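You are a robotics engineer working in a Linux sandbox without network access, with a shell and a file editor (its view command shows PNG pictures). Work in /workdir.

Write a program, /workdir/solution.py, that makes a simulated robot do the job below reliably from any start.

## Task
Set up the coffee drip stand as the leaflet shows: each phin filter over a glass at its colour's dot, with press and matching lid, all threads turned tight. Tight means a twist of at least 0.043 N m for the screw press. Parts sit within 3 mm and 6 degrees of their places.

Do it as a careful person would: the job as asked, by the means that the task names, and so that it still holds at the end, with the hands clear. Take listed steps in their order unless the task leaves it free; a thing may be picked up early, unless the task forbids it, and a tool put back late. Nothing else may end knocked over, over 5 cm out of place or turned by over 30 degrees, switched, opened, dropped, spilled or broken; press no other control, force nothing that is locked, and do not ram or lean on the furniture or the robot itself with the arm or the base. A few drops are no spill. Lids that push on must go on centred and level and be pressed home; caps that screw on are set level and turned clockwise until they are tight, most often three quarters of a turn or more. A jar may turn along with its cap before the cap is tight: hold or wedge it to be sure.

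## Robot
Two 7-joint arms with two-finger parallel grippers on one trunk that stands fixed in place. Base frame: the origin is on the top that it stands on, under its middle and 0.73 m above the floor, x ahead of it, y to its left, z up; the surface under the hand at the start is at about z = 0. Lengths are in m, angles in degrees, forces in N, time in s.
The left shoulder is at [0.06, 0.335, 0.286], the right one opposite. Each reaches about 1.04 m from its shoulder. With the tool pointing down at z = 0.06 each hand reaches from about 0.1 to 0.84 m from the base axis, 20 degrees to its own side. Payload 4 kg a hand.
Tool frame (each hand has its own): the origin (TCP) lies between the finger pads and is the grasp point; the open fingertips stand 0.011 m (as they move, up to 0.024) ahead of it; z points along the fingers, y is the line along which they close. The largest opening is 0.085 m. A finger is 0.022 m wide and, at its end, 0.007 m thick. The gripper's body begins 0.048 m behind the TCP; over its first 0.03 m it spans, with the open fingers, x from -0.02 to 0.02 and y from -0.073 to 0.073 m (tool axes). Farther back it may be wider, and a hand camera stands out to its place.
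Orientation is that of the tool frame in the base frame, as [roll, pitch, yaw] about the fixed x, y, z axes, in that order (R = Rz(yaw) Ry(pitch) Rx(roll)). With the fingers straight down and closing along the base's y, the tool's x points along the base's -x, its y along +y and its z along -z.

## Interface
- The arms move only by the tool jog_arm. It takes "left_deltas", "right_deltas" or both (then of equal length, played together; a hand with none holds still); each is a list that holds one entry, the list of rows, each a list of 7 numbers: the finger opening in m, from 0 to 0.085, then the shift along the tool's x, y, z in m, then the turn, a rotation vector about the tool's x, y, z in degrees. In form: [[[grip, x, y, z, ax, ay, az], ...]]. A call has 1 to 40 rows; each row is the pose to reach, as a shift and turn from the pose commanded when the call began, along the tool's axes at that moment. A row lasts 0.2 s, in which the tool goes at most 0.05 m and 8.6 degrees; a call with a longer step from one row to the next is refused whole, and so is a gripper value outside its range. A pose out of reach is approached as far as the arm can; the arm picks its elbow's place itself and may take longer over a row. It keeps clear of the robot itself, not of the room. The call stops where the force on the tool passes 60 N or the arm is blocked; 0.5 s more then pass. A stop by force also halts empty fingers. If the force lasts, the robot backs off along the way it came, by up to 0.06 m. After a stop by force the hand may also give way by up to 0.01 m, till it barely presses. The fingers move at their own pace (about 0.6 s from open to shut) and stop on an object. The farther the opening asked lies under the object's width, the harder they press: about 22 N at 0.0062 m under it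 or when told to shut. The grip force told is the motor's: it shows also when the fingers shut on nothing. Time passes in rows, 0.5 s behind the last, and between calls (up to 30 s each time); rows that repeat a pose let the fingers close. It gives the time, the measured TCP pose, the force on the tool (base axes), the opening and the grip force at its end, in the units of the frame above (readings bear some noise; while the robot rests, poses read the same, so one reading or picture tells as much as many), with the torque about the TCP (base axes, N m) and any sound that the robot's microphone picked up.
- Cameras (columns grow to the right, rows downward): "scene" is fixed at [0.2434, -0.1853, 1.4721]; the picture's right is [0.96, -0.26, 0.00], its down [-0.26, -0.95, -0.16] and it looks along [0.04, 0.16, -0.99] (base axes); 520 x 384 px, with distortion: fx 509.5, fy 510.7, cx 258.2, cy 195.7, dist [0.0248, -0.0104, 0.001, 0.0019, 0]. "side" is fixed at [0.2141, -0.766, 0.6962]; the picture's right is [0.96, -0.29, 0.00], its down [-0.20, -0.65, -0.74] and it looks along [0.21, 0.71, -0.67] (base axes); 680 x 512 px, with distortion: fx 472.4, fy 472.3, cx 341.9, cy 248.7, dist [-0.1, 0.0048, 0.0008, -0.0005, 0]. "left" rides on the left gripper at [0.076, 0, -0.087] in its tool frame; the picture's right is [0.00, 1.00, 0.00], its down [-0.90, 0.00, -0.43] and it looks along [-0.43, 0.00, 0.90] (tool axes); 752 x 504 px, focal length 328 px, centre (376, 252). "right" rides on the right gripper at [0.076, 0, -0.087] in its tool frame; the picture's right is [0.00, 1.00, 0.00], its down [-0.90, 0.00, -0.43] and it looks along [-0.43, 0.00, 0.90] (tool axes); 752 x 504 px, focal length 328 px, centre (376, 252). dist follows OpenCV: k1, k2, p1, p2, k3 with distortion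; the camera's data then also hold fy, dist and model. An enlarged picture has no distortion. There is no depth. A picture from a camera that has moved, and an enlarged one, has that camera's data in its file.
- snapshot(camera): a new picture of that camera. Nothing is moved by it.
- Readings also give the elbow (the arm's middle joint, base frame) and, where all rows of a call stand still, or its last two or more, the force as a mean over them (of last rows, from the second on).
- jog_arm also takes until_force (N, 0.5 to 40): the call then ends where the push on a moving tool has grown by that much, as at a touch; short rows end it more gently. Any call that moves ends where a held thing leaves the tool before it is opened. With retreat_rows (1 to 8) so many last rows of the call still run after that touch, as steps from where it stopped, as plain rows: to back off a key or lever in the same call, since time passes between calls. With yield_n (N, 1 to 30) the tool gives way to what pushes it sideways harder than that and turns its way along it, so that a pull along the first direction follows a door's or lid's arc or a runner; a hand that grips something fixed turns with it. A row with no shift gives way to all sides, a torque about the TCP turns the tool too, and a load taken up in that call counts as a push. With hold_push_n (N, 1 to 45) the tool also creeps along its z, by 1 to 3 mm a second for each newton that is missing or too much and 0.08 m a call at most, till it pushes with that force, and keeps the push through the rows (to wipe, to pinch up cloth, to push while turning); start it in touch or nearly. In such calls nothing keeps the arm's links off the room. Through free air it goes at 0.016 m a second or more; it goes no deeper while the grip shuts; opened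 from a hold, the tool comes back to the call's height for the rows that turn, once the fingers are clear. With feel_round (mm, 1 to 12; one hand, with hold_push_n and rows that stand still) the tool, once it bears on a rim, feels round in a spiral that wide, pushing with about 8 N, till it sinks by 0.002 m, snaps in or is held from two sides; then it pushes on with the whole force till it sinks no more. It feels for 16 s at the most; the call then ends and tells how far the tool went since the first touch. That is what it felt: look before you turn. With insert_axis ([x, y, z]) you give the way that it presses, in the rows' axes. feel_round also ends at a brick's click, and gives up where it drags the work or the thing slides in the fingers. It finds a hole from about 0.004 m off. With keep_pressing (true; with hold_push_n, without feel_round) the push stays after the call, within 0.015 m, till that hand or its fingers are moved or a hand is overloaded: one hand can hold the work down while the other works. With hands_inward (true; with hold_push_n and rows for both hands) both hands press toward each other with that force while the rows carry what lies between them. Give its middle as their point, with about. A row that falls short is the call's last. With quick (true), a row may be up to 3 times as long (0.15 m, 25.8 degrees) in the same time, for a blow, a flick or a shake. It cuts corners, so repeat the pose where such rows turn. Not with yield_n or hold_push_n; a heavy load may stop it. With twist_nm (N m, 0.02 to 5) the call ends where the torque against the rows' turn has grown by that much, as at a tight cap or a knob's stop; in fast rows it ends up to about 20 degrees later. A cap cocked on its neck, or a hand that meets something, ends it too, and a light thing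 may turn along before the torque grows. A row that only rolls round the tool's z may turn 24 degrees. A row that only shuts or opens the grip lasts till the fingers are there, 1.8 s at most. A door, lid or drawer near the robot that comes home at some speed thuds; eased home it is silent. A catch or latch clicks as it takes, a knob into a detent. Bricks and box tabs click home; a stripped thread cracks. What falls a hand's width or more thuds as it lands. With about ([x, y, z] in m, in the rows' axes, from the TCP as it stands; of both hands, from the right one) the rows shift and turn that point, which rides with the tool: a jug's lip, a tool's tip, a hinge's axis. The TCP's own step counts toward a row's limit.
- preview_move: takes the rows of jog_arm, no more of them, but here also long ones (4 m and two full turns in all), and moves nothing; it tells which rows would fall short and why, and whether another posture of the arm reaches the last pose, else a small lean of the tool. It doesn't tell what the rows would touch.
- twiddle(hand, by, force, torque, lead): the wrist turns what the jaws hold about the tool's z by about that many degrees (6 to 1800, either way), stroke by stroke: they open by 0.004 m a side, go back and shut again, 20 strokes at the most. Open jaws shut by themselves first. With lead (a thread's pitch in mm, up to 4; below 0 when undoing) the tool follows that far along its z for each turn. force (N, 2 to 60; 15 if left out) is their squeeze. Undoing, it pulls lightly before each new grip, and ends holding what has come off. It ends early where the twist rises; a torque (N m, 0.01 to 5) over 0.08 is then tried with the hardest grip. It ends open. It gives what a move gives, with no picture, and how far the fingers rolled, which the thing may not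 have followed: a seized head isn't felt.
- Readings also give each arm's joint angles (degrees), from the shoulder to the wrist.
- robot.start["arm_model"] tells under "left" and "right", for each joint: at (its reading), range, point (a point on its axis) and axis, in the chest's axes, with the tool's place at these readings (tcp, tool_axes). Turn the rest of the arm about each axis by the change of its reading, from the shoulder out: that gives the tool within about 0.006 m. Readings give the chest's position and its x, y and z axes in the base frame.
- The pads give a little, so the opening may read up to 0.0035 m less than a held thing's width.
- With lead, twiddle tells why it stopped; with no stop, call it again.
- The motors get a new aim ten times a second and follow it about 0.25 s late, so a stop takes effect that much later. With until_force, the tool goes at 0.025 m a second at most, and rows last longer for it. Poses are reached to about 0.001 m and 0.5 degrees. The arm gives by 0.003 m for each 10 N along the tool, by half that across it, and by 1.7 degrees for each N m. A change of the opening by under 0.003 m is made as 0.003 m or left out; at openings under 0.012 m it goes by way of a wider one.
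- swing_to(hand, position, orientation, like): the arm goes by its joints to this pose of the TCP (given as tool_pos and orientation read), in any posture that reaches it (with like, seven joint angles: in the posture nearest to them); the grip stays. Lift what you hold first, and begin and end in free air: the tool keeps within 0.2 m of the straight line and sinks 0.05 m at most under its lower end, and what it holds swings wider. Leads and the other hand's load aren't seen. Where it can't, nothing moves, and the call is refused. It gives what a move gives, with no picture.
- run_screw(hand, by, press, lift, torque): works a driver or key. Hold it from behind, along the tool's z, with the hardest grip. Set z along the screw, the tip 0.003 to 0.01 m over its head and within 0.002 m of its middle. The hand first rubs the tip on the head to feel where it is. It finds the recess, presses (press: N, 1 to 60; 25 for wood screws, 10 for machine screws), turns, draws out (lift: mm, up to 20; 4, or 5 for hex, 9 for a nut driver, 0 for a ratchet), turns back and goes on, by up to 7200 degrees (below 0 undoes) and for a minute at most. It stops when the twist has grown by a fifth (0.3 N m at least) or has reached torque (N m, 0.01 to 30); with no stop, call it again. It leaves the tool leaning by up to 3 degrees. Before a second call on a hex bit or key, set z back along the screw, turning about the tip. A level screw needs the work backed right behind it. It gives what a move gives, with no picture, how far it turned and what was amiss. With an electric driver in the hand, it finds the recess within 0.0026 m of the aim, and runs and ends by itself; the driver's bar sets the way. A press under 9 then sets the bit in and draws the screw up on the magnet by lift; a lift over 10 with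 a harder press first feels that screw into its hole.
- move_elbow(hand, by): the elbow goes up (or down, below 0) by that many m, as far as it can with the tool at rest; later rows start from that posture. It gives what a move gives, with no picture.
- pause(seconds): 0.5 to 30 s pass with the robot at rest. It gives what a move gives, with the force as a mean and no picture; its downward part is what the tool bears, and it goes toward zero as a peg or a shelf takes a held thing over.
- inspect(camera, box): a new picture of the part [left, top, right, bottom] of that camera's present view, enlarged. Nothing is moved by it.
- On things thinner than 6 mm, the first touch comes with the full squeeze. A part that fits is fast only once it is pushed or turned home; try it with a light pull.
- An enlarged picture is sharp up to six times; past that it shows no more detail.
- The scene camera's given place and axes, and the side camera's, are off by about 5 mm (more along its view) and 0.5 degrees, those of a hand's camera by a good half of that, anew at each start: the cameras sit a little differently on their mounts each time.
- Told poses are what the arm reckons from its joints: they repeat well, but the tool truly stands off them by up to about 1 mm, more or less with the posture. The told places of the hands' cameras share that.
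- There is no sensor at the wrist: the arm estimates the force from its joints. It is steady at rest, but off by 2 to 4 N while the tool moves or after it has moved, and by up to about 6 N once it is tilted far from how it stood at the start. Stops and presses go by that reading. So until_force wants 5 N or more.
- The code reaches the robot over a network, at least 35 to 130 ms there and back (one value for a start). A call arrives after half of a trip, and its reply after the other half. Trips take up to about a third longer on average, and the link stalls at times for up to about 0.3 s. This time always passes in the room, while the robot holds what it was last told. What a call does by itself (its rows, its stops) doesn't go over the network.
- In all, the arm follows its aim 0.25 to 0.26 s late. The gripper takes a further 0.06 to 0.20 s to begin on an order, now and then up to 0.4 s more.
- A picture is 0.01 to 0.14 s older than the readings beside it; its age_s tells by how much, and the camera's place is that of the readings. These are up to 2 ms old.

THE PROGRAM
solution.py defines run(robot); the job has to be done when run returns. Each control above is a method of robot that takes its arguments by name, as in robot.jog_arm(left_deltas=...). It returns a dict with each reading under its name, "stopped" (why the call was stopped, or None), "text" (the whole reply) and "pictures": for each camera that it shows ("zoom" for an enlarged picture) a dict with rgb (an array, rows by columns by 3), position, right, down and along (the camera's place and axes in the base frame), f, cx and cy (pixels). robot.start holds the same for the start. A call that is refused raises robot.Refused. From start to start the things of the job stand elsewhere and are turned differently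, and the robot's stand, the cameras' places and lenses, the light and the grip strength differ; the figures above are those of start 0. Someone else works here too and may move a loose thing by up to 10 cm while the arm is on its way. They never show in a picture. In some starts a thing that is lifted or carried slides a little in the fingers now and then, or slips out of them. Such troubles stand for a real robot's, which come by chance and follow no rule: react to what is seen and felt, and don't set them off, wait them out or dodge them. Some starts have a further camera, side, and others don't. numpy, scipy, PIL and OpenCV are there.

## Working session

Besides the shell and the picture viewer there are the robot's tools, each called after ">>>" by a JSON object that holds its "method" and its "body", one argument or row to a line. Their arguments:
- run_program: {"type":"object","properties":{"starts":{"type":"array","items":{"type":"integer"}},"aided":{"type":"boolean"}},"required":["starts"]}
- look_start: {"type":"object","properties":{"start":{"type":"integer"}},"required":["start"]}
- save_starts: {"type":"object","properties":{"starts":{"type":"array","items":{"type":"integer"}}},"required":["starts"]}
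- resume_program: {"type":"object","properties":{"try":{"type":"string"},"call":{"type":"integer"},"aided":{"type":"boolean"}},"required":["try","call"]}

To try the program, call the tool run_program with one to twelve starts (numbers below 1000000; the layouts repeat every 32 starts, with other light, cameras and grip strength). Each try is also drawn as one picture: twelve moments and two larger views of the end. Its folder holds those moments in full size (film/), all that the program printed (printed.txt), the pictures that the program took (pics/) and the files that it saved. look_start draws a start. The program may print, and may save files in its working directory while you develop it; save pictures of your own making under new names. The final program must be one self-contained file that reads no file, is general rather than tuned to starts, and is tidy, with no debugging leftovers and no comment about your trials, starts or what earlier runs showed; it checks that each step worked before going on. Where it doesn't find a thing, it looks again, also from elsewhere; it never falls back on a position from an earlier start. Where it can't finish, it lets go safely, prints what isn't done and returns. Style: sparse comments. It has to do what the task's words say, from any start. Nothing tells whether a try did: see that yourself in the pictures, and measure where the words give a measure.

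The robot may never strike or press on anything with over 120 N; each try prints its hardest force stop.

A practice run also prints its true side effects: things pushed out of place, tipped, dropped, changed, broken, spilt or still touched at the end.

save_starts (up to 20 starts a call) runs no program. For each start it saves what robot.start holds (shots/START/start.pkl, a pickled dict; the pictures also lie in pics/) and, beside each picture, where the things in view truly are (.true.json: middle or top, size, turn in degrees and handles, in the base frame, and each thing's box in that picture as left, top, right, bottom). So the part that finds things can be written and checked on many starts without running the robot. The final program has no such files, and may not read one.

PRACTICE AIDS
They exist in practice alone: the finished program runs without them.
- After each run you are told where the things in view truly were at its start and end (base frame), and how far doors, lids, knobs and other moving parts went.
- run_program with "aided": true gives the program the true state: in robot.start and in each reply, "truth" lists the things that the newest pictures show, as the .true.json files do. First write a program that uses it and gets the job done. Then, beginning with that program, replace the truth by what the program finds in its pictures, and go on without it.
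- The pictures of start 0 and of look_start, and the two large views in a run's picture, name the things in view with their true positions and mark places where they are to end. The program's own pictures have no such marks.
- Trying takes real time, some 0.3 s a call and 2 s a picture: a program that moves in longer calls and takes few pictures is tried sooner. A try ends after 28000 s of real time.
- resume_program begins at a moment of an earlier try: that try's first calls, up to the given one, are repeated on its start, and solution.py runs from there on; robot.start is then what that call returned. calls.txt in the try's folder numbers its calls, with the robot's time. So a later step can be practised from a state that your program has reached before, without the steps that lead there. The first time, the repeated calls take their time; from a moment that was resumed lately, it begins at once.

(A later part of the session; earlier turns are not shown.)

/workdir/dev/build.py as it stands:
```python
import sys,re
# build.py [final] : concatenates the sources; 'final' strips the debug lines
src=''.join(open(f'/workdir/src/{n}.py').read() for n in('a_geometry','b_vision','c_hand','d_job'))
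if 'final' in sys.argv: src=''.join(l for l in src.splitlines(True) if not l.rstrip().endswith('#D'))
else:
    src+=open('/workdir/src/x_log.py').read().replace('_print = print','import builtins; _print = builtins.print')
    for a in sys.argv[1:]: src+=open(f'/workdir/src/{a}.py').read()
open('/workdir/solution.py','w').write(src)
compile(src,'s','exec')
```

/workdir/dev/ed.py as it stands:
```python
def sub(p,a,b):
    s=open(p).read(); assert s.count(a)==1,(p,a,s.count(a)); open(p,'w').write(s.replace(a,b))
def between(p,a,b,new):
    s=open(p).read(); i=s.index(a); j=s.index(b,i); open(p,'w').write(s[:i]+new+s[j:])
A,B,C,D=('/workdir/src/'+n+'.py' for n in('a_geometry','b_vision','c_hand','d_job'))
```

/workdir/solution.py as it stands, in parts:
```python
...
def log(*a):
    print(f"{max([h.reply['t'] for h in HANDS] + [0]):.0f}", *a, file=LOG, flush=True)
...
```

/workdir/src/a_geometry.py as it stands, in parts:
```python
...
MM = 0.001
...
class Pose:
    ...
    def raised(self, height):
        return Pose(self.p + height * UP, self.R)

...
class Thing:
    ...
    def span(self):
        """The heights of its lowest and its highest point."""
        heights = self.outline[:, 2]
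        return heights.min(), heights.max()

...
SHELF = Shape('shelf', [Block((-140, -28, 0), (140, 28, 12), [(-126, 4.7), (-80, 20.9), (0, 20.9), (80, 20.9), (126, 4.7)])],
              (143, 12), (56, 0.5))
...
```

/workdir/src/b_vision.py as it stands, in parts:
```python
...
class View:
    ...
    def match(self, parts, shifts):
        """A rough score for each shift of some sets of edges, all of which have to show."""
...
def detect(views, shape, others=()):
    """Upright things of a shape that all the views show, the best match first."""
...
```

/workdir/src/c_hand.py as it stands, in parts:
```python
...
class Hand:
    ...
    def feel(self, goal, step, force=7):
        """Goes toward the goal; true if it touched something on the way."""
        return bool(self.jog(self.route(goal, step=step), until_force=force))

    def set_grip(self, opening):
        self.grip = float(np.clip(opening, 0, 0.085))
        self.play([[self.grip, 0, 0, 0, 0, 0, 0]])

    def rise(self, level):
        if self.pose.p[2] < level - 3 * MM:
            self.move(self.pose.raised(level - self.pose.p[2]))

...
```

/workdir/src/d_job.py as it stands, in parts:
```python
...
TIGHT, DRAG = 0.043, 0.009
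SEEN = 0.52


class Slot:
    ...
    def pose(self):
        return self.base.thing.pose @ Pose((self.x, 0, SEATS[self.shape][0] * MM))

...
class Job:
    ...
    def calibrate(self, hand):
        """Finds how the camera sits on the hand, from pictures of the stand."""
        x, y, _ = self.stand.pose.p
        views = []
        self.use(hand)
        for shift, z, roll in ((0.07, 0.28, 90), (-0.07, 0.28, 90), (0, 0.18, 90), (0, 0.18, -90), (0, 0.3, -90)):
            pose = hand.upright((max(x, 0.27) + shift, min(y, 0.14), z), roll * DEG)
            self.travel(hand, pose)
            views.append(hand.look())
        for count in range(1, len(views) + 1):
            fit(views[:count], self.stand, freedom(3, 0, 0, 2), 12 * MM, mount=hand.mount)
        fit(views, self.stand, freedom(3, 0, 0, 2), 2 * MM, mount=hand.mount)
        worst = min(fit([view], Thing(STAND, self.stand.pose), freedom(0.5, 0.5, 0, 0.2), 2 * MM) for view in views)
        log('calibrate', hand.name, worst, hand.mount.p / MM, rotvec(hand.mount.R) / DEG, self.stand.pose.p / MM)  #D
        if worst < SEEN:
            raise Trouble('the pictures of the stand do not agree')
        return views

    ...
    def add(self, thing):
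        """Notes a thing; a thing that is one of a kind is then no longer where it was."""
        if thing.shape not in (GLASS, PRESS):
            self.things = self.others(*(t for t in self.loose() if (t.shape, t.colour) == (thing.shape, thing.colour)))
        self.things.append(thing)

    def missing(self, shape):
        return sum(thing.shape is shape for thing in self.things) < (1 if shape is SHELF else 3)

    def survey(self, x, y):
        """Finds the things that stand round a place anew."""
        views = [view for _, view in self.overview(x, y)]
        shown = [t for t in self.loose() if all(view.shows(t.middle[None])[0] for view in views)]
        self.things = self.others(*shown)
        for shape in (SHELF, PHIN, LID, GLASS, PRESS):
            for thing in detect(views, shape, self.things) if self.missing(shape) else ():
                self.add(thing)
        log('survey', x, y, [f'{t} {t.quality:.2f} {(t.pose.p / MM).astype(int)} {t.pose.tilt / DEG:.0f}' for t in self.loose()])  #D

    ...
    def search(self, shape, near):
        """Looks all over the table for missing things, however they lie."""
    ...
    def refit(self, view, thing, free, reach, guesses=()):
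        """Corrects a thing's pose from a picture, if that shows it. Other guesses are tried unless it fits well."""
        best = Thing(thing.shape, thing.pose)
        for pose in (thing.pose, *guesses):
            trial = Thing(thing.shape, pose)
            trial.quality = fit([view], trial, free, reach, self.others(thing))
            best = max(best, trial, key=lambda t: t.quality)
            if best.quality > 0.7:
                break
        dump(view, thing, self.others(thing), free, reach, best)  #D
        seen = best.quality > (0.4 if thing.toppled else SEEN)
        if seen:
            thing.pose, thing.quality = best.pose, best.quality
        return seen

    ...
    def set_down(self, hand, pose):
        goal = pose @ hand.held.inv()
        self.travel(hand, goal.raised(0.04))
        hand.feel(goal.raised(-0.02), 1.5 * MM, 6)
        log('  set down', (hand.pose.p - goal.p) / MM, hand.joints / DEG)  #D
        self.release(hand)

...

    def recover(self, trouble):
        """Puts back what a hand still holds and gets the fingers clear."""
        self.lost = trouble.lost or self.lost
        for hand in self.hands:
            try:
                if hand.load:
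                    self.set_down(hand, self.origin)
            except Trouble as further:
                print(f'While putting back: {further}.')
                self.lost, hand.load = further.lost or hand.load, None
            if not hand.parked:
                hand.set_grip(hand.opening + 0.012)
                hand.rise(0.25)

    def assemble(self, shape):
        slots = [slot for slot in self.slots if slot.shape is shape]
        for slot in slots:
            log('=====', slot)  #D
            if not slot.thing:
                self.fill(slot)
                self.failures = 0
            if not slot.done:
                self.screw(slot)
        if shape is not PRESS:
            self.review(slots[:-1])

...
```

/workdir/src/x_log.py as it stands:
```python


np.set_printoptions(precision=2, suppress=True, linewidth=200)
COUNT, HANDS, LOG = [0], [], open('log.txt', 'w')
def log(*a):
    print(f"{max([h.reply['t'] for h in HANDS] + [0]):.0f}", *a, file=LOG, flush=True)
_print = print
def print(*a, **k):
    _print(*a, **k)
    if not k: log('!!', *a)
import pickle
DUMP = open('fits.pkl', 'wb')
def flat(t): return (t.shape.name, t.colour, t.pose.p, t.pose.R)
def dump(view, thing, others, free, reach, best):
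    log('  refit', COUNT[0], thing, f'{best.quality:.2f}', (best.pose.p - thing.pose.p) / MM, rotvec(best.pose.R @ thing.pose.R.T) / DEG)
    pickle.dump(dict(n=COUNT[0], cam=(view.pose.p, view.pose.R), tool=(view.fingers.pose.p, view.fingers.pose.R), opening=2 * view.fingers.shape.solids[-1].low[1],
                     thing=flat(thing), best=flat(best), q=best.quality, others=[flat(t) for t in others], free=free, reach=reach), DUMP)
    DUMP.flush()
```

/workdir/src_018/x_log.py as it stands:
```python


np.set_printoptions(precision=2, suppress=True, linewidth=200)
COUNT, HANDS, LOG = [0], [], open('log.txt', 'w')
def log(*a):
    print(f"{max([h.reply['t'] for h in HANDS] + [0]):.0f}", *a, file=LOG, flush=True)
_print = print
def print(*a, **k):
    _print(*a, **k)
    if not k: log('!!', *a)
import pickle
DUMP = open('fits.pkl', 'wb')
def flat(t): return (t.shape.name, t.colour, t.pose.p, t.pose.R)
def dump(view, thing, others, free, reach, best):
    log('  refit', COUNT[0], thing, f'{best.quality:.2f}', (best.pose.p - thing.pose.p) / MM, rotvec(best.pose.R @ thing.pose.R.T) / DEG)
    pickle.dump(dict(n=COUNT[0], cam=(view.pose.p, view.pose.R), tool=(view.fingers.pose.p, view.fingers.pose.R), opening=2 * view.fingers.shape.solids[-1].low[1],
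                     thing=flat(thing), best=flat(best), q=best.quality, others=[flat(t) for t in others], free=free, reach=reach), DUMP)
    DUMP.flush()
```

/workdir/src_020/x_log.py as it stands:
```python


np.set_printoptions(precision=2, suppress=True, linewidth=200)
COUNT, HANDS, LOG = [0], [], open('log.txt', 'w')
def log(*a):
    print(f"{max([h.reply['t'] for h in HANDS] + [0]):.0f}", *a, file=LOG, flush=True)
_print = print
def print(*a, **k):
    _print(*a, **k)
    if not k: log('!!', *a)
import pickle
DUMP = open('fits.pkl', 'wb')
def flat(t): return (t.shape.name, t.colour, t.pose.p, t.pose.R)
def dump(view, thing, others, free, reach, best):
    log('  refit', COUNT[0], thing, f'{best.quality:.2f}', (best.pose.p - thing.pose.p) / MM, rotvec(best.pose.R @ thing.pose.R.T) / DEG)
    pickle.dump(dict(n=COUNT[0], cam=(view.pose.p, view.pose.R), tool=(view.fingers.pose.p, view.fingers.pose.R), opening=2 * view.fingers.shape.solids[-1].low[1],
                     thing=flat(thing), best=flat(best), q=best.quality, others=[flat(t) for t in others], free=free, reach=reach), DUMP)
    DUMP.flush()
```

>>> {"method": "run_program", "body": {
  "starts": [33,50,53]
}}

```text
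start 33: the program ran to its end; ended at 738 s after 314 calls; force stops 0; side effects: ph cup blue on the floor; picture: runs/026_start33/film.png
truly, at the start (base frame, m): drip stand middle [0.271, 0.1, 0.059], turned -114.0 degrees; filter shelf middle [0.309, -0.345, 0.021], turned 1.0 degrees; drip glass middle [0.205, -0.17, 0.042], turned -89.0 degrees; gold phin middle [0.305, 0.354, 0.037], turned -90.0 degrees; gold phin lid middle [0.412, 0.484, 0.025], turned -90.0 degrees; drip glass middle [0.305, -0.167, 0.042], turned -89.0 degrees; red phin middle [0.412, 0.332, 0.037], turned -144.0 degrees; red phin lid middle [0.198, 0.484, 0.025], turned -90.0 degrees; drip glass middle [0.405, -0.165, 0.042], turned -89.0 degrees; blue phin middle [0.198, 0.354, 0.037], turned -90.0 degrees; blue phin lid middle [0.305, 0.484, 0.025], turned -90.0 degrees; screw press middle [0.207, -0.257, 0.032], turned -89.0 degrees; screw press middle [0.307, -0.254, 0.032], turned -89.0 degrees; screw press middle [0.407, -0.252, 0.032], turned -89.0 degrees; table chilli sauce bottle flip cap middle [0.38, 0.749, 0.177], turned to -0.0 degrees (shut 0.0, open 150.0); table chilli sauce bottle middle [0.38, 0.75, 0.091], turned 20.0 degrees
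truly, at the end (base frame, m): drip stand middle [0.271, 0.1, 0.059], turned -114.0 degrees; filter shelf middle [0.272, 0.1, 0.104], turned 66.0 degrees; drip glass middle [0.271, 0.1, 0.049], turned -74.0 degrees; gold phin middle [0.306, 0.173, 0.131], turned -142.0 degrees; gold phin lid middle [0.412, 0.484, 0.025], turned -90.0 degrees; drip glass middle [0.239, 0.026, 0.049], turned 115.0 degrees; red phin middle [0.273, 0.1, 0.131], turned 149.0 degrees; red phin lid middle [0.198, 0.484, 0.025], turned -90.0 degrees; drip glass middle [0.304, 0.173, 0.049], turned -43.0 degrees; blue phin middle [-0.257, 0.885, -0.699], turned -160.0 degrees; blue phin lid middle [0.305, 0.484, 0.025], turned -90.0 degrees; screw press middle [0.207, -0.257, 0.032], turned -89.0 degrees; screw press middle [0.307, -0.254, 0.032], turned -89.0 degrees; screw press middle [0.407, -0.252, 0.032], turned -89.0 degrees; table chilli sauce bottle flip cap middle [0.38, 0.749, 0.177], turned to -0.0 degrees (shut 0.0, open 150.0); phin tray middle [0.305, 0.439, 0.007], turned -90.0 degrees
truly, parts that move: table chilli sauce bottle flip cap turns from 0 (shut) to 150 (open) degrees: -0 at the start, -0 to -0 on the way, -0 at the end
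Trouble: the stand is not where it was.
Trouble: the glass slipped out of the fingers.
Trouble: the stand is not where it was.
Trouble: the blue phin slipped out of the fingers.
Trouble: no phin at the blue dot was found.
Not done: phin at the blue dot, press at the gold dot, press at the red dot, press at the blue dot, lid at the gold dot, lid at the red dot, lid at the blue dot.

start 50: the program ran to its end; ended at 839 s after 536 calls; force stops 0; side effects: none; picture: runs/026_start50/film.png
truly, at the start (base frame, m): drip stand middle [0.202, 0.102, 0.059], turned -42.0 degrees; filter shelf middle [0.304, -0.331, 0.021], turned 2.0 degrees; drip glass middle [0.196, -0.158, 0.042], turned -88.0 degrees; gold phin middle [0.305, 0.354, 0.037], turned -90.0 degrees; gold phin lid middle [0.412, 0.484, 0.025], turned -90.0 degrees; drip glass middle [0.296, -0.154, 0.042], turned -88.0 degrees; red phin middle [0.424, 0.375, 0.037], turned 134.0 degrees; red phin lid middle [0.198, 0.484, 0.025], turned -90.0 degrees; drip glass middle [0.396, -0.149, 0.042], turned -88.0 degrees; blue phin middle [0.198, 0.354, 0.037], turned -90.0 degrees; blue phin lid middle [0.305, 0.484, 0.025], turned -90.0 degrees; screw press middle [0.2, -0.245, 0.032], turned -88.0 degrees; screw press middle [0.3, -0.24, 0.032], turned -88.0 degrees; screw press middle [0.4, -0.236, 0.032], turned -88.0 degrees; table chilli sauce bottle flip cap middle [0.38, 0.749, 0.177], turned to -0.0 degrees (shut 0.0, open 150.0); table chilli sauce bottle middle [0.38, 0.75, 0.091], turned 20.0 degrees
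truly, at the end (base frame, m): drip stand middle [0.202, 0.102, 0.059], turned -42.0 degrees; filter shelf middle [0.202, 0.103, 0.104], turned -42.0 degrees; drip glass middle [0.262, 0.049, 0.049], turned 24.0 degrees; gold phin middle [0.143, 0.156, 0.131], turned 111.0 degrees; gold phin lid middle [0.143, 0.156, 0.177], turned 160.0 degrees; drip glass middle [0.202, 0.102, 0.049], turned -31.0 degrees; red phin middle [0.201, 0.103, 0.131], turned 69.0 degrees; red phin lid middle [0.201, 0.102, 0.177], turned 175.0 degrees; drip glass middle [0.142, 0.156, 0.049], turned -103.0 degrees; blue phin middle [0.262, 0.049, 0.131], turned 170.0 degrees; blue phin lid middle [0.262, 0.049, 0.177], turned -168.0 degrees; screw press middle [0.143, 0.156, 0.155], turned -81.0 degrees; screw press middle [0.201, 0.103, 0.155], turned -47.0 degrees; screw press middle [0.262, 0.049, 0.155], turned -58.0 degrees; table chilli sauce bottle flip cap middle [0.38, 0.749, 0.177], turned to -0.0 degrees (shut 0.0, open 150.0); phin tray middle [0.305, 0.439, 0.007], turned -90.0 degrees
truly, parts that move: table chilli sauce bottle flip cap turns from 0 (shut) to 150 (open) degrees: -0 at the start, -0 to -0 on the way, -0 at the end
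Trouble: the stand is not where it was.
Trouble: the glass slipped out of the fingers.
Trouble: the glass slipped out of the fingers.
Trouble: the stand is not where it was.
Trouble: the gold phin slipped out of the fingers.
Trouble: the blue phin slipped out of the fingers.
Trouble: the press slipped out of the fingers.
Trouble: the gold lid slipped out of the fingers.
Trouble: the red lid is not between the fingers.
The drip stand is set up.

start 53: the program ran to its end; ended at 984 s after 544 calls; force stops 0; side effects: none; picture: runs/026_start53/film.png
truly, at the start (base frame, m): drip stand middle [0.211, 0.124, 0.059], turned 137.0 degrees; filter shelf middle [0.261, -0.349, 0.021], turned 180.0 degrees; drip glass middle [0.2, -0.167, 0.042], turned -89.0 degrees; gold phin middle [0.305, 0.354, 0.037], turned -90.0 degrees; gold phin lid middle [0.412, 0.484, 0.025], turned -90.0 degrees; drip glass middle [0.3, -0.165, 0.042], turned -89.0 degrees; red phin middle [0.436, 0.386, 0.037], turned 88.0 degrees; red phin lid middle [0.198, 0.484, 0.025], turned -90.0 degrees; drip glass middle [0.4, -0.164, 0.042], turned -89.0 degrees; blue phin middle [0.198, 0.354, 0.037], turned -90.0 degrees; blue phin lid middle [0.305, 0.484, 0.025], turned -90.0 degrees; screw press middle [0.202, -0.254, 0.032], turned -89.0 degrees; screw press middle [0.302, -0.252, 0.032], turned -89.0 degrees; screw press middle [0.402, -0.251, 0.032], turned -89.0 degrees; table chilli sauce bottle flip cap middle [0.38, 0.749, 0.177], turned to -0.0 degrees (shut 0.0, open 150.0); table chilli sauce bottle middle [0.38, 0.75, 0.091], turned 20.0 degrees
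truly, at the end (base frame, m): drip stand middle [0.211, 0.124, 0.059], turned 137.0 degrees; filter shelf middle [0.211, 0.123, 0.104], turned 137.0 degrees; drip glass middle [0.21, 0.123, 0.049], turned -40.0 degrees; gold phin middle [0.271, 0.069, 0.131], turned -149.0 degrees; gold phin lid middle [0.271, 0.068, 0.177], turned 177.0 degrees; drip glass middle [0.152, 0.178, 0.049], turned -118.0 degrees; red phin middle [0.211, 0.124, 0.131], turned 24.0 degrees; red phin lid middle [0.211, 0.123, 0.177], turned 149.0 degrees; drip glass middle [0.269, 0.069, 0.049], turned -5.0 degrees; blue phin middle [0.154, 0.177, 0.131], turned -164.0 degrees; blue phin lid middle [0.154, 0.177, 0.177], turned 171.0 degrees; screw press middle [0.271, 0.069, 0.155], turned -57.0 degrees; screw press middle [0.154, 0.177, 0.155], turned 6.0 degrees; screw press middle [0.211, 0.124, 0.155], turned -36.0 degrees; table chilli sauce bottle flip cap middle [0.38, 0.749, 0.177], turned to -0.0 degrees (shut 0.0, open 150.0); phin tray middle [0.305, 0.439, 0.007], turned -90.0 degrees
truly, parts that move: table chilli sauce bottle flip cap turns from 0 (shut) to 150 (open) degrees: -0 at the start, -0 to -0 on the way, -0 at the end
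Trouble: the stand is not where it was.
Trouble: the stand is not where it was.
Trouble: the press slipped out of the fingers.
Trouble: the gold lid slipped out of the fingers.
The drip stand is set up.
```

```bash
cd /workdir; cat > dev/t27.py <<'EOF'
import sys,glob,re,collections,numpy as np
R=collections.defaultdict(list)
for pat in sys.argv[1:]:
  for f in sorted(glob.glob(f'/workdir/runs/{pat}*/log.txt')):
    run=f.split('/')[-2]; L=open(f).read().split('\n'); stage='prep'
    for k,l in enumerate(L):
        m=re.match(r'\d+ ===== (\w+)',l)
        if m: stage=m[1]
        m=re.match(r'\d+ +refit (\d+) (?:red |gold |blue )?(\w+) ([01]\.\d+)',l)
        if m and not re.search(r'found|confirmed|!!|\[0\. 0\. 0\.\] \[0',l+L[k+1]): R[stage+':'+m[2]].append((float(m[3]),run,int(m[1])))
        m=re.match(r'\d+ calibrate (\w+) (\S+)',l)
        if m: R['calib'].append((round(float(m[2]),2),run,0))
        if re.match(r'\d+ survey 0.3[35] ',l):
            for n,q in re.findall(r"(\w+) ([01]\.\d\d) \[",l): R['survey:'+n].append((float(q),run,0))
        m=re.match(r'\d+ stand ',l)
        if m: R['findstand'].append((round(max([0]+[float(x) for x in re.findall(r'float32\(([\d.]+)\)',l)]),2),run,0))
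        m=re.match(r'\d+ +down (\w+) \[(.*?)\]',l)
        if m: R['-down:'+stage].append((-float(m[2].split()[2]),run,m[1]))
        m=re.match(r'\d+ +sits \[(.*?)\] (\S+)',l)
        if m:
            v=np.array(m[1].split(),float); R['-sits xy:'+stage].append((-round(np.hypot(*v[:2]),1),run,0)); R['-sits z+:'+stage].append((-v[2],run,0)); R['sits z-:'+stage].append((v[2],run,0)); R['-tilt:'+stage].append((-round(float(m[2]),1),run,0))
for k in sorted(R):
    v=sorted(R[k]); print(k,len(v),'med',v[len(v)//2][0],' '.join(f'{q}({r[1:3]}/{r[9:]}:{n})' for q,r,n in v[:3]))
EOF
python3 dev/t27.py 019 02
```

```text
-down:glass 75 med 0.43 -0.26(22/51:True) -0.24(22/42:True) -0.23(22/51:True)
-down:lid 27 med 0.77 0.07(20/38:True) 0.26(20/48:True) 0.28(20/38:True)
-down:phin 67 med 0.84 0.0(20/47:True) 0.28(25/48:True) 0.32(19/47:True)
-down:press 64 med 0.25 -35.39(25/48:True) -35.3(25/48:True) -35.22(25/48:True)
-down:shelf 29 med 1.22 -16.53(20/47:True) -15.55(21/36:True) -14.22(20/47:True)
-sits xy:glass 113 med -0.5 -1.5(22/52:0) -1.4(22/52:0) -1.4(22/52:0)
-sits xy:lid 45 med -0.6 -1.1(22/49:0) -1.0(22/42:0) -1.0(22/49:0)
-sits xy:phin 101 med -0.7 -1.9(20/48:0) -1.7(20/38:0) -1.5(22/42:0)
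-sits xy:press 44 med -0.3 -0.9(21/36:0) -0.9(22/51:0) -0.8(20/38:0)
-sits xy:shelf 24 med -0.4 -0.8(20/44:0) -0.7(19/38:0) -0.7(26/50:0)
-sits z+:glass 113 med 0.49 -0.33(22/51:0) -0.26(22/51:0) -0.04(25/48:0)
-sits z+:lid 45 med 0.8 -0.31(20/38:0) -0.05(20/38:0) 0.1(20/38:0)
-sits z+:phin 101 med 0.47 -0.1(19/36:0) -0.0(20/47:0) 0.05(22/51:0)
-sits z+:press 44 med 0.6 -0.59(21/36:0) -0.35(22/51:0) -0.31(25/36:0)
-sits z+:shelf 24 med 1.79 1.01(22/42:0) 1.14(22/51:0) 1.35(25/36:0)
-tilt:glass 113 med -0.4 -0.6(19/34:0) -0.6(20/38:0) -0.6(20/38:0)
-tilt:lid 45 med -0.2 -0.5(20/48:0) -0.4(20/38:0) -0.4(20/48:0)
-tilt:phin 101 med -0.2 -0.3(19/38:0) -0.3(19/47:0) -0.3(19/47:0)
-tilt:press 44 med -0.5 -0.9(20/38:0) -0.9(25/48:0) -0.8(20/38:0)
-tilt:shelf 24 med -0.2 -0.4(19/48:0) -0.4(20/38:0) -0.3(19/36:0)
calib 52 med 0.87 0.1(21/44:0) 0.14(25/36:0) 0.79(25/53:0)
findstand 33 med 0.92 0.73(26/50:0) 0.8(26/53:0) 0.85(26/33:0)
glass:glass 431 med 0.85 0.72(19/38:30) 0.72(26/33:27) 0.72(26/53:27)
glass:stand 263 med 0.73 0.45(19/38:24) 0.47(26/33:26) 0.48(22/52:31)
lid:lid 189 med 0.93 0.55(20/47:121) 0.56(20/47:134) 0.57(20/47:103)
lid:phin 99 med 0.76 0.44(20/38:115) 0.53(22/42:93) 0.54(20/38:124)
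phin:phin 394 med 0.83 0.71(19/36:51) 0.72(20/47:60) 0.72(25/36:249)
phin:shelf 235 med 0.66 0.04(26/53:65) 0.05(22/51:48) 0.05(25/53:55)
press:phin 179 med 0.87 0.69(22/51:62) 0.7(22/51:61) 0.71(26/53:151)
press:press 364 med 0.76 0.54(20/44:82) 0.54(20/44:113) 0.55(20/44:108)
shelf:shelf 150 med 0.92 0.85(19/44:33) 0.85(21/38:37) 0.86(19/38:36)
shelf:stand 77 med 0.71 0.19(22/52:37) 0.27(20/38:43) 0.27(21/38:37)
sits z-:glass 113 med -0.49 -1.09(20/36:0) -1.06(25/48:0) -1.03(19/38:0)
sits z-:lid 45 med -0.8 -2.09(22/51:0) -1.65(22/42:0) -1.61(22/51:0)
sits z-:phin 101 med -0.47 -1.01(21/44:0) -0.95(22/51:0) -0.87(26/50:0)
sits z-:press 44 med -0.53 -2.51(26/53:0) -1.34(20/48:0) -1.27(20/48:0)
sits z-:shelf 24 med -1.76 -2.32(21/36:0) -2.19(19/38:0) -1.99(25/53:0)
survey:35 19 med 0.35 0.35(20/36:0) 0.35(20/38:0) 0.35(20/44:0)
survey:glass 57 med 0.72 0.65(21/38:0) 0.66(21/36:0) 0.66(22/51:0)
survey:lid 114 med 0.93 0.75(22/51:0) 0.75(22/51:0) 0.76(21/47:0)
survey:phin 110 med 0.83 0.68(26/50:0) 0.68(26/50:0) 0.72(20/36:0)
survey:press 58 med 0.8 0.5(25/48:0) 0.61(25/36:0) 0.62(26/53:0)
survey:shelf 19 med 0.89 0.76(20/38:0) 0.79(21/38:0) 0.86(22/51:0)
```

```bash
cd /workdir; cat dev/t20.py | head -30; grep "survey 0.33" runs/025_start48/log.txt | cut -c200-600; grep -h "refit.* press 0.[3-6]" runs/022*/log.txt runs/026*/log.txt | grep -v "\[0. 0. 0.\]" | sort -k5 | head -12; grep -B12 -A14 "down True.* 1[456]\.[0-9]*\]" runs/021_start36/log.txt | cut -c1-150 | head -40
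```

```text
from lib import *
import re,collections
Q=collections.defaultdict(list)
for r in sys.argv[1:]:
    L=open(f'/workdir/runs/{r}/log.txt').read().splitlines(); cur=None;k=0
    for l in L:
        m=re.match(r'\d+ ===== (\w+)',l)
        if m: cur=m[1];cnt=collections.Counter()
        m=re.match(r'(\d+)\s+refit (\d+) (?:\w+ )?(\w+) (\d\.\d\d) \[(.*?)\]',l)
        if m: cnt[m[3]]+=1; Q[(cur,m[3],min(cnt[m[3]],5))].append((float(m[4]),np.linalg.norm(np.array(m[5].split(),float)[:2])))
        m=re.match(r'\d+\s+(sits|down \w+) \[(.*?)\]',l)
        if m: Q[(cur,m[1],0)].append(np.array(m[2].split(),float))
for k,v in sorted(Q.items()):
    v=np.array(v)
    if k[2]: print(k,len(v),'q min/10/50',np.percentile(v[:,0],[0,10,50]),'shift 50/max',np.percentile(v[:,1],[50,100]))
    else: print(k,len(v),'xy max',np.hypot(v[:,0],v[:,1]).max().round(2),'z',np.percentile(v[:,2],[0,50,100]))
.88 [248 434   2] 0', 'shelf 0.88 [ 294 -423   12] 4', 'glass 0.85 [ 455 -205    4] 0', 'glass 0.76 [ 256 -205    6] 0', 'glass 0.76 [ 355 -205    5] 1', 'press 0.84 [ 355 -291    5] 0', 'press 0.83 [ 455 -292    3] 1', 'press 0.77 [ 255 -292    4] 0', 'press 0.50 [ 428 -597    4] 1']
508   refit 64 press 0.60 [ 0.41 -0.13  1.93] [ 0.04 -0.28 -0.  ]
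788   refit 76 press 0.61 [-0.31  0.06 -0.61] [ 0.13  0.4  -0.  ]
347   refit 61 press 0.64 [-0.16  0.14 -0.51] [ 0.25  0.26 -0.  ]
502   refit 63 press 0.65 [-2.25 -0.62 -1.03] [ 0.04 -0.07 -0.  ]
602   refit 69 press 0.66 [-0.    0.1  -0.55] [0.13 0.08 0.  ]
581   refit 69 press 0.66 [-0.34 -0.04 -0.37] [-0.12  0.48 -0.  ]
319   refit 60 press 0.67 [-0.06  0.44 -0.38] [ 0.61 -0.35 -0.  ]
534   refit 68 press 0.67 [-0.26 -0.01 -0.13] [ 0.06  0.27 -0.  ]
434   refit 62 press 0.67 [-0.29 -0.07 -0.5 ] [-0.13  0.41 -0.  ]
624   refit 69 press 0.67 [-0.41  0.07 -0.71] [ 0.06  0.54 -0.  ]
334   refit 60 press 0.67 [0.25 0.12 0.44] [ 0.24 -0.18 -0.  ]
540   refit 85 press 0.68 [-0.05  0.18  1.53] [0.37 0.07 0.31]
211   shut 0.0559 [-0.55 -0.42  0.03] [ 22.3  33.3  31.2 137.2 -36.2  26.3  46.7]
212 !! Trouble: the shelf slipped out of the fingers.
215 ===== shelf
219 survey 0.3001728127117038 -0.3361684798847785 ['blue phin 0.87 [214 332   4] 1', 'gold phin 0.83 [321 334   4] 1', 'red phin 0.73 [429 337   4] 1'
219 plan shelf [ 301.87 -333.88   18.73] 2 ['2.8 right 8 0', '3.2 right 22 0']
226   refit 42 shelf 0.89 [-0.53 -0.44  0.87] [ 2.63  0.49 -0.06]
231   refit 43 shelf 0.89 [-0.17 -0.01 -0.07] [-0.43 -0.09  0.11]
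233   shut 0.0559 [-0.11  0.24 -0.35] [ 16.9  32.3  24.2 136.4 -29.4  25.2  36. ]
238   refit 44 shelf 0.94 [0.72 0.22 0.05] [-0.07 -0.01 -0.08]
238   refit 44 stand 0.71 [-0.67  0.26  0.  ] [-0.   -0.   -0.18]
243   refit 45 shelf 0.92 [0.2  0.1  0.18] [-0.   -0.05 -0.01]
243   refit 45 stand 0.31 [ 0.14 -0.78 -0.  ] [ 0.   -0.    0.05]
248   down True [ 0.5   0.6  15.55] [ 1.  -0.5  1.5] [ 71.7  38.9  20.5  86.7 -16.9  65.6  -8.3]
250   refit 46 shelf 0.93 [-0.01 -0.01  0.  ] [ 0.01 -0.02  0.  ]
250   refit 46 stand 0.28 [ 0.23 -0.67 -0.  ] [ 0.   -0.    0.06]
258   down True [ 0.19 -0.42 -1.24] [0.2 0.5 3.4] [ 71.   40.   19.4  87.9 -17.   63.   -8.1]
260   refit 47 stand 0.75 [ 0.45 -1.27 -0.  ] [ 0.   -0.    0.04]
260   refit 47 shelf 0.93 [-0.2  -0.73 -1.09] [0.28 0.3  0.06]
260   sits [-0.33  0.32 -2.32] 0.3148552098679472
260 ===== phin at the gold dot
260 plan gold phin [321.9  334.86  35.72] 1 ['0.1 left 0 0', '0.9 left 8 0']
269   refit 48 gold phin 0.85 [0.56 0.19 0.25] [ 0.28 -0.64 -0.  ]
275   refit 49 gold phin 0.86 [ 0.8   0.51 -0.1 ] [ 0.12 -0.31 -0.  ]
277   shut 0.0541 [-0.52 -0.31  1.25] [-15.6  26.3 -18.  139.   26.2  17.3 -43.1]
281   refit 50 gold phin 0.88 [-0.83  0.09 -0.04] [ 0.17 -0.09 -0.  ]
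281   refit 50 shelf 0.75 [-0.65  0.81 -0.  ] [-0.  0.  0.]
284   refit 51 gold phin 0.81 [ 0.11 -0.14  0.05] [-0.08 -0.06  0.  ]
```

```bash
cd /workdir; for f in runs/01[89]*/log.txt runs/02*/log.txt; do grep -B1 "!! Trouble.*\(no longer there\|not between\|not where\|shifted\|not in its\)" $f | grep refit | awk -v f=$f '{print substr(f,6,11), $0}' | cut -c1-75; done | awk '{q=($(NF-0)); print}' | sed 's/ refit//' | cut -c1-48 | paste - - - ; python3 dev/t20.py 2>/dev/null; cd dev; python3 t20.py $(ls ../runs | grep "^02[2]\|019") | grep "press\|lid\|'stand', 1\|'shelf', 1" | cut -c1-130
```

```text
018_start34 324   58 press 0.15 [ 0.71 -0.67 -0.	018_start38 195   34 stand 0.47 [-0.3   0.86  0.	018_start38 224   37 stand 0.46 [-0.15  0.61  0.
018_start38 254   40 stand 0.48 [-0.22  0.65  0.	018_start38 284   43 stand 0.46 [-0.15  0.45  0.	020_start36 457   78 press 0.15 [ 1.3  -0.47  3.
020_start36 536   89 press 0.19 [ 2.79 -0.78  3.	020_start36 580   95 press 0.36 [-0.91  2.96  4.	020_start36 627   101 press 0.11 [-1.72  0.16  0
020_start36 676   108 press 0.30 [-1.55 -1.21 -1	020_start36 724   113 press 0.29 [-0.28 -0.1  -1	020_start38 600   93 gold lid 0.18 [-0.3   0.01 
020_start44 253   46 gold phin 0.12 [-0.53  0.46	020_start44 516   88 press 0.15 [0.46 0.99 0.09]	020_start44 563   94 press 0.14 [2.19 2.7  0.09]
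020_start44 608   99 press 0.16 [ 1.16 -0.06  0.	020_start44 652   104 press 0.13 [-0.41  1.76  0	020_start44 697   109 press 0.12 [ 0.7  -0.02  0
020_start44 743   114 press 0.13 [ 0.56 -0.27  0	020_start47 637   97 gold lid 0.24 [-0.69  0.14 	020_start47 754   104 gold lid 0.14 [-0.72 -0.17
020_start47 839   110 gold lid 0.33 [ 0.58  2.55	020_start47 1221   135 gold lid 0.12 [-0.19  0.2	021_start36 365   66 press 0.10 [ 0.41  0.94 -0.
021_start47 735   154 press 0.05 [-0.55 -1.2   0	025_start36 311   61 gold phin 0.50 [-0.39 -0.96	025_start36 562   117 gold phin 0.49 [-0.79 -2.0
025_start36 698   155 gold phin 0.47 [-0.41 -0.4	025_start36 832   184 gold phin 0.48 [-0.62 -0.7	025_start36 1314   278 press 0.05 [0.98 0.81 2.2
025_start48 157   28 glass 0.08 [-0.01  0.18 -0.	026_start33 101   19 stand 0.16 [-0.89  5.4   0.	026_start33 356   56 stand 0.11 [-0.    1.04  0.
026_start50 102   19 stand 0.16 [-0.26 -1.5   0.	026_start50 312   49 stand 0.18 [-6.21  1.23 -0.	026_start50 769   124 red lid 0.07 [ 0.31  0.32 
026_start53 100   19 stand 0.20 [-2.55 -0.74  0.	026_start53 248   41 stand 0.17 [-2.4  -0.35 -0.	
('glass', 'stand', 1) 30 q min/10/50 [0.63 0.69 0.79] shift 50/max [0.58 1.09]
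('lid', 'down True', 0) 12 xy max 1.08 z [-1.58 -1.25 -0.93]
('lid', 'lid', 1) 16 q min/10/50 [0.93 0.94 0.95] shift 50/max [0.77 1.94]
('lid', 'lid', 2) 16 q min/10/50 [0.88 0.91 0.93] shift 50/max [0.28 0.66]
('lid', 'lid', 3) 12 q min/10/50 [0.8  0.83 0.85] shift 50/max [0.49 1.06]
('lid', 'lid', 4) 12 q min/10/50 [0.79 0.83 0.86] shift 50/max [0.13 0.25]
('lid', 'lid', 5) 20 q min/10/50 [0.94 0.94 0.95] shift 50/max [0.23 0.74]
('lid', 'phin', 1) 12 q min/10/50 [0.9  0.9  0.94] shift 50/max [0.79 2.31]
('lid', 'phin', 2) 12 q min/10/50 [0.73 0.75 0.78] shift 50/max [0.25 0.51]
('lid', 'phin', 3) 12 q min/10/50 [0.54 0.54 0.59] shift 50/max [0.25 0.9 ]
('lid', 'phin', 4) 4 q min/10/50 [0.55 0.56 0.59] shift 50/max [0.23 0.28]
('lid', 'phin', 5) 4 q min/10/50 [0.53 0.54 0.59] shift 50/max [0.41 0.6 ]
('lid', 'sits', 0) 20 xy max 1.15 z [-2.09 -1.31 -0.98]
('phin', 'shelf', 1) 26 q min/10/50 [0.73 0.81 0.9 ] shift 50/max [0.7  1.32]
('press', 'down True', 0) 12 xy max 0.83 z [-1.1  -0.36  0.32]
('press', 'phin', 1) 12 q min/10/50 [0.9  0.91 0.94] shift 50/max [0.53 1.9 ]
('press', 'phin', 2) 12 q min/10/50 [0.78 0.79 0.81] shift 50/max [0.17 0.55]
('press', 'phin', 3) 12 q min/10/50 [0.84 0.86 0.89] shift 50/max [0.52 1.61]
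('press', 'phin', 4) 12 q min/10/50 [0.7  0.79 0.83] shift 50/max [1.04 2.28]
('press', 'phin', 5) 12 q min/10/50 [0.69 0.73 0.82] shift 50/max [0.51 1.1 ]
('press', 'press', 1) 25 q min/10/50 [0.65 0.7  0.75] shift 50/max [0.97 2.33]
('press', 'press', 2) 25 q min/10/50 [0.6  0.7  0.79] shift 50/max [0.3 2.2]
('press', 'press', 3) 12 q min/10/50 [0.73 0.75 0.81] shift 50/max [0.4 2.7]
('press', 'press', 4) 12 q min/10/50 [0.73 0.75 0.78] shift 50/max [0.38 0.75]
('press', 'press', 5) 36 q min/10/50 [0.61 0.67 0.69] shift 50/max [0.34 1.62]
('press', 'sits', 0) 12 xy max 0.9 z [-1.2  -0.31  0.35]
('shelf', 'shelf', 1) 10 q min/10/50 [0.88 0.88 0.9 ] shift 50/max [1.07 1.64]
('shelf', 'stand', 1) 9 q min/10/50 [0.65 0.7  0.75] shift 50/max [0.49 1.1 ]
```

```bash
cd /workdir; python3 - <<'EOF'
import sys; sys.path.insert(0,'dev')
from ed import *
sub(D,"SEEN = 0.52\n","")
sub(D,"        if worst < SEEN:","        if worst < 0.62:")
sub(D,"seen = best.quality > (0.4 if thing.toppled else SEEN)","seen = best.quality > 0.43")
sub(D,'''        return sum(thing.shape is shape for thing in self.things) < (1 if shape is SHELF else 3)
''','''        return max((1 if shape is SHELF else 3) - sum(thing.shape is shape for thing in self.things), 0)
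''')
sub(D,'''            for thing in detect(views, shape, self.things) if self.missing(shape) else ():
                self.add(thing)
''','''            count = self.missing(shape)
            for thing in reversed(detect(views, shape, self.things)[:count]) if count else ():
                self.add(thing)
''')
between(D,"    def recover(self, trouble):","    def assemble(",'''    def put_back(self, hand):
        """Takes the load back to where it was, or else lowers it where it is."""
        try:
            self.set_down(hand, self.origin)
        except Trouble as trouble:
            print(f'While putting back: {trouble}.')
            thing, hand.load = trouble.lost or hand.load, None
            self.lost = thing or self.lost
            if thing and hand.opening > 5 * MM:
                hand.feel(hand.pose.raised(-thing.span[0]), 3 * MM)

    def recover(self, trouble):
        """Gets the hands empty and clear."""
        self.lost = trouble.lost or self.lost
        for hand in self.hands:
            if hand.load:
                self.put_back(hand)
            if not hand.parked:
                hand.set_grip(hand.opening + 0.012)
                hand.rise(0.25)

''')
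EOF
grep -n SEEN src/[a-d]*.py; python3 dev/build.py
```

```text
(no output)
```

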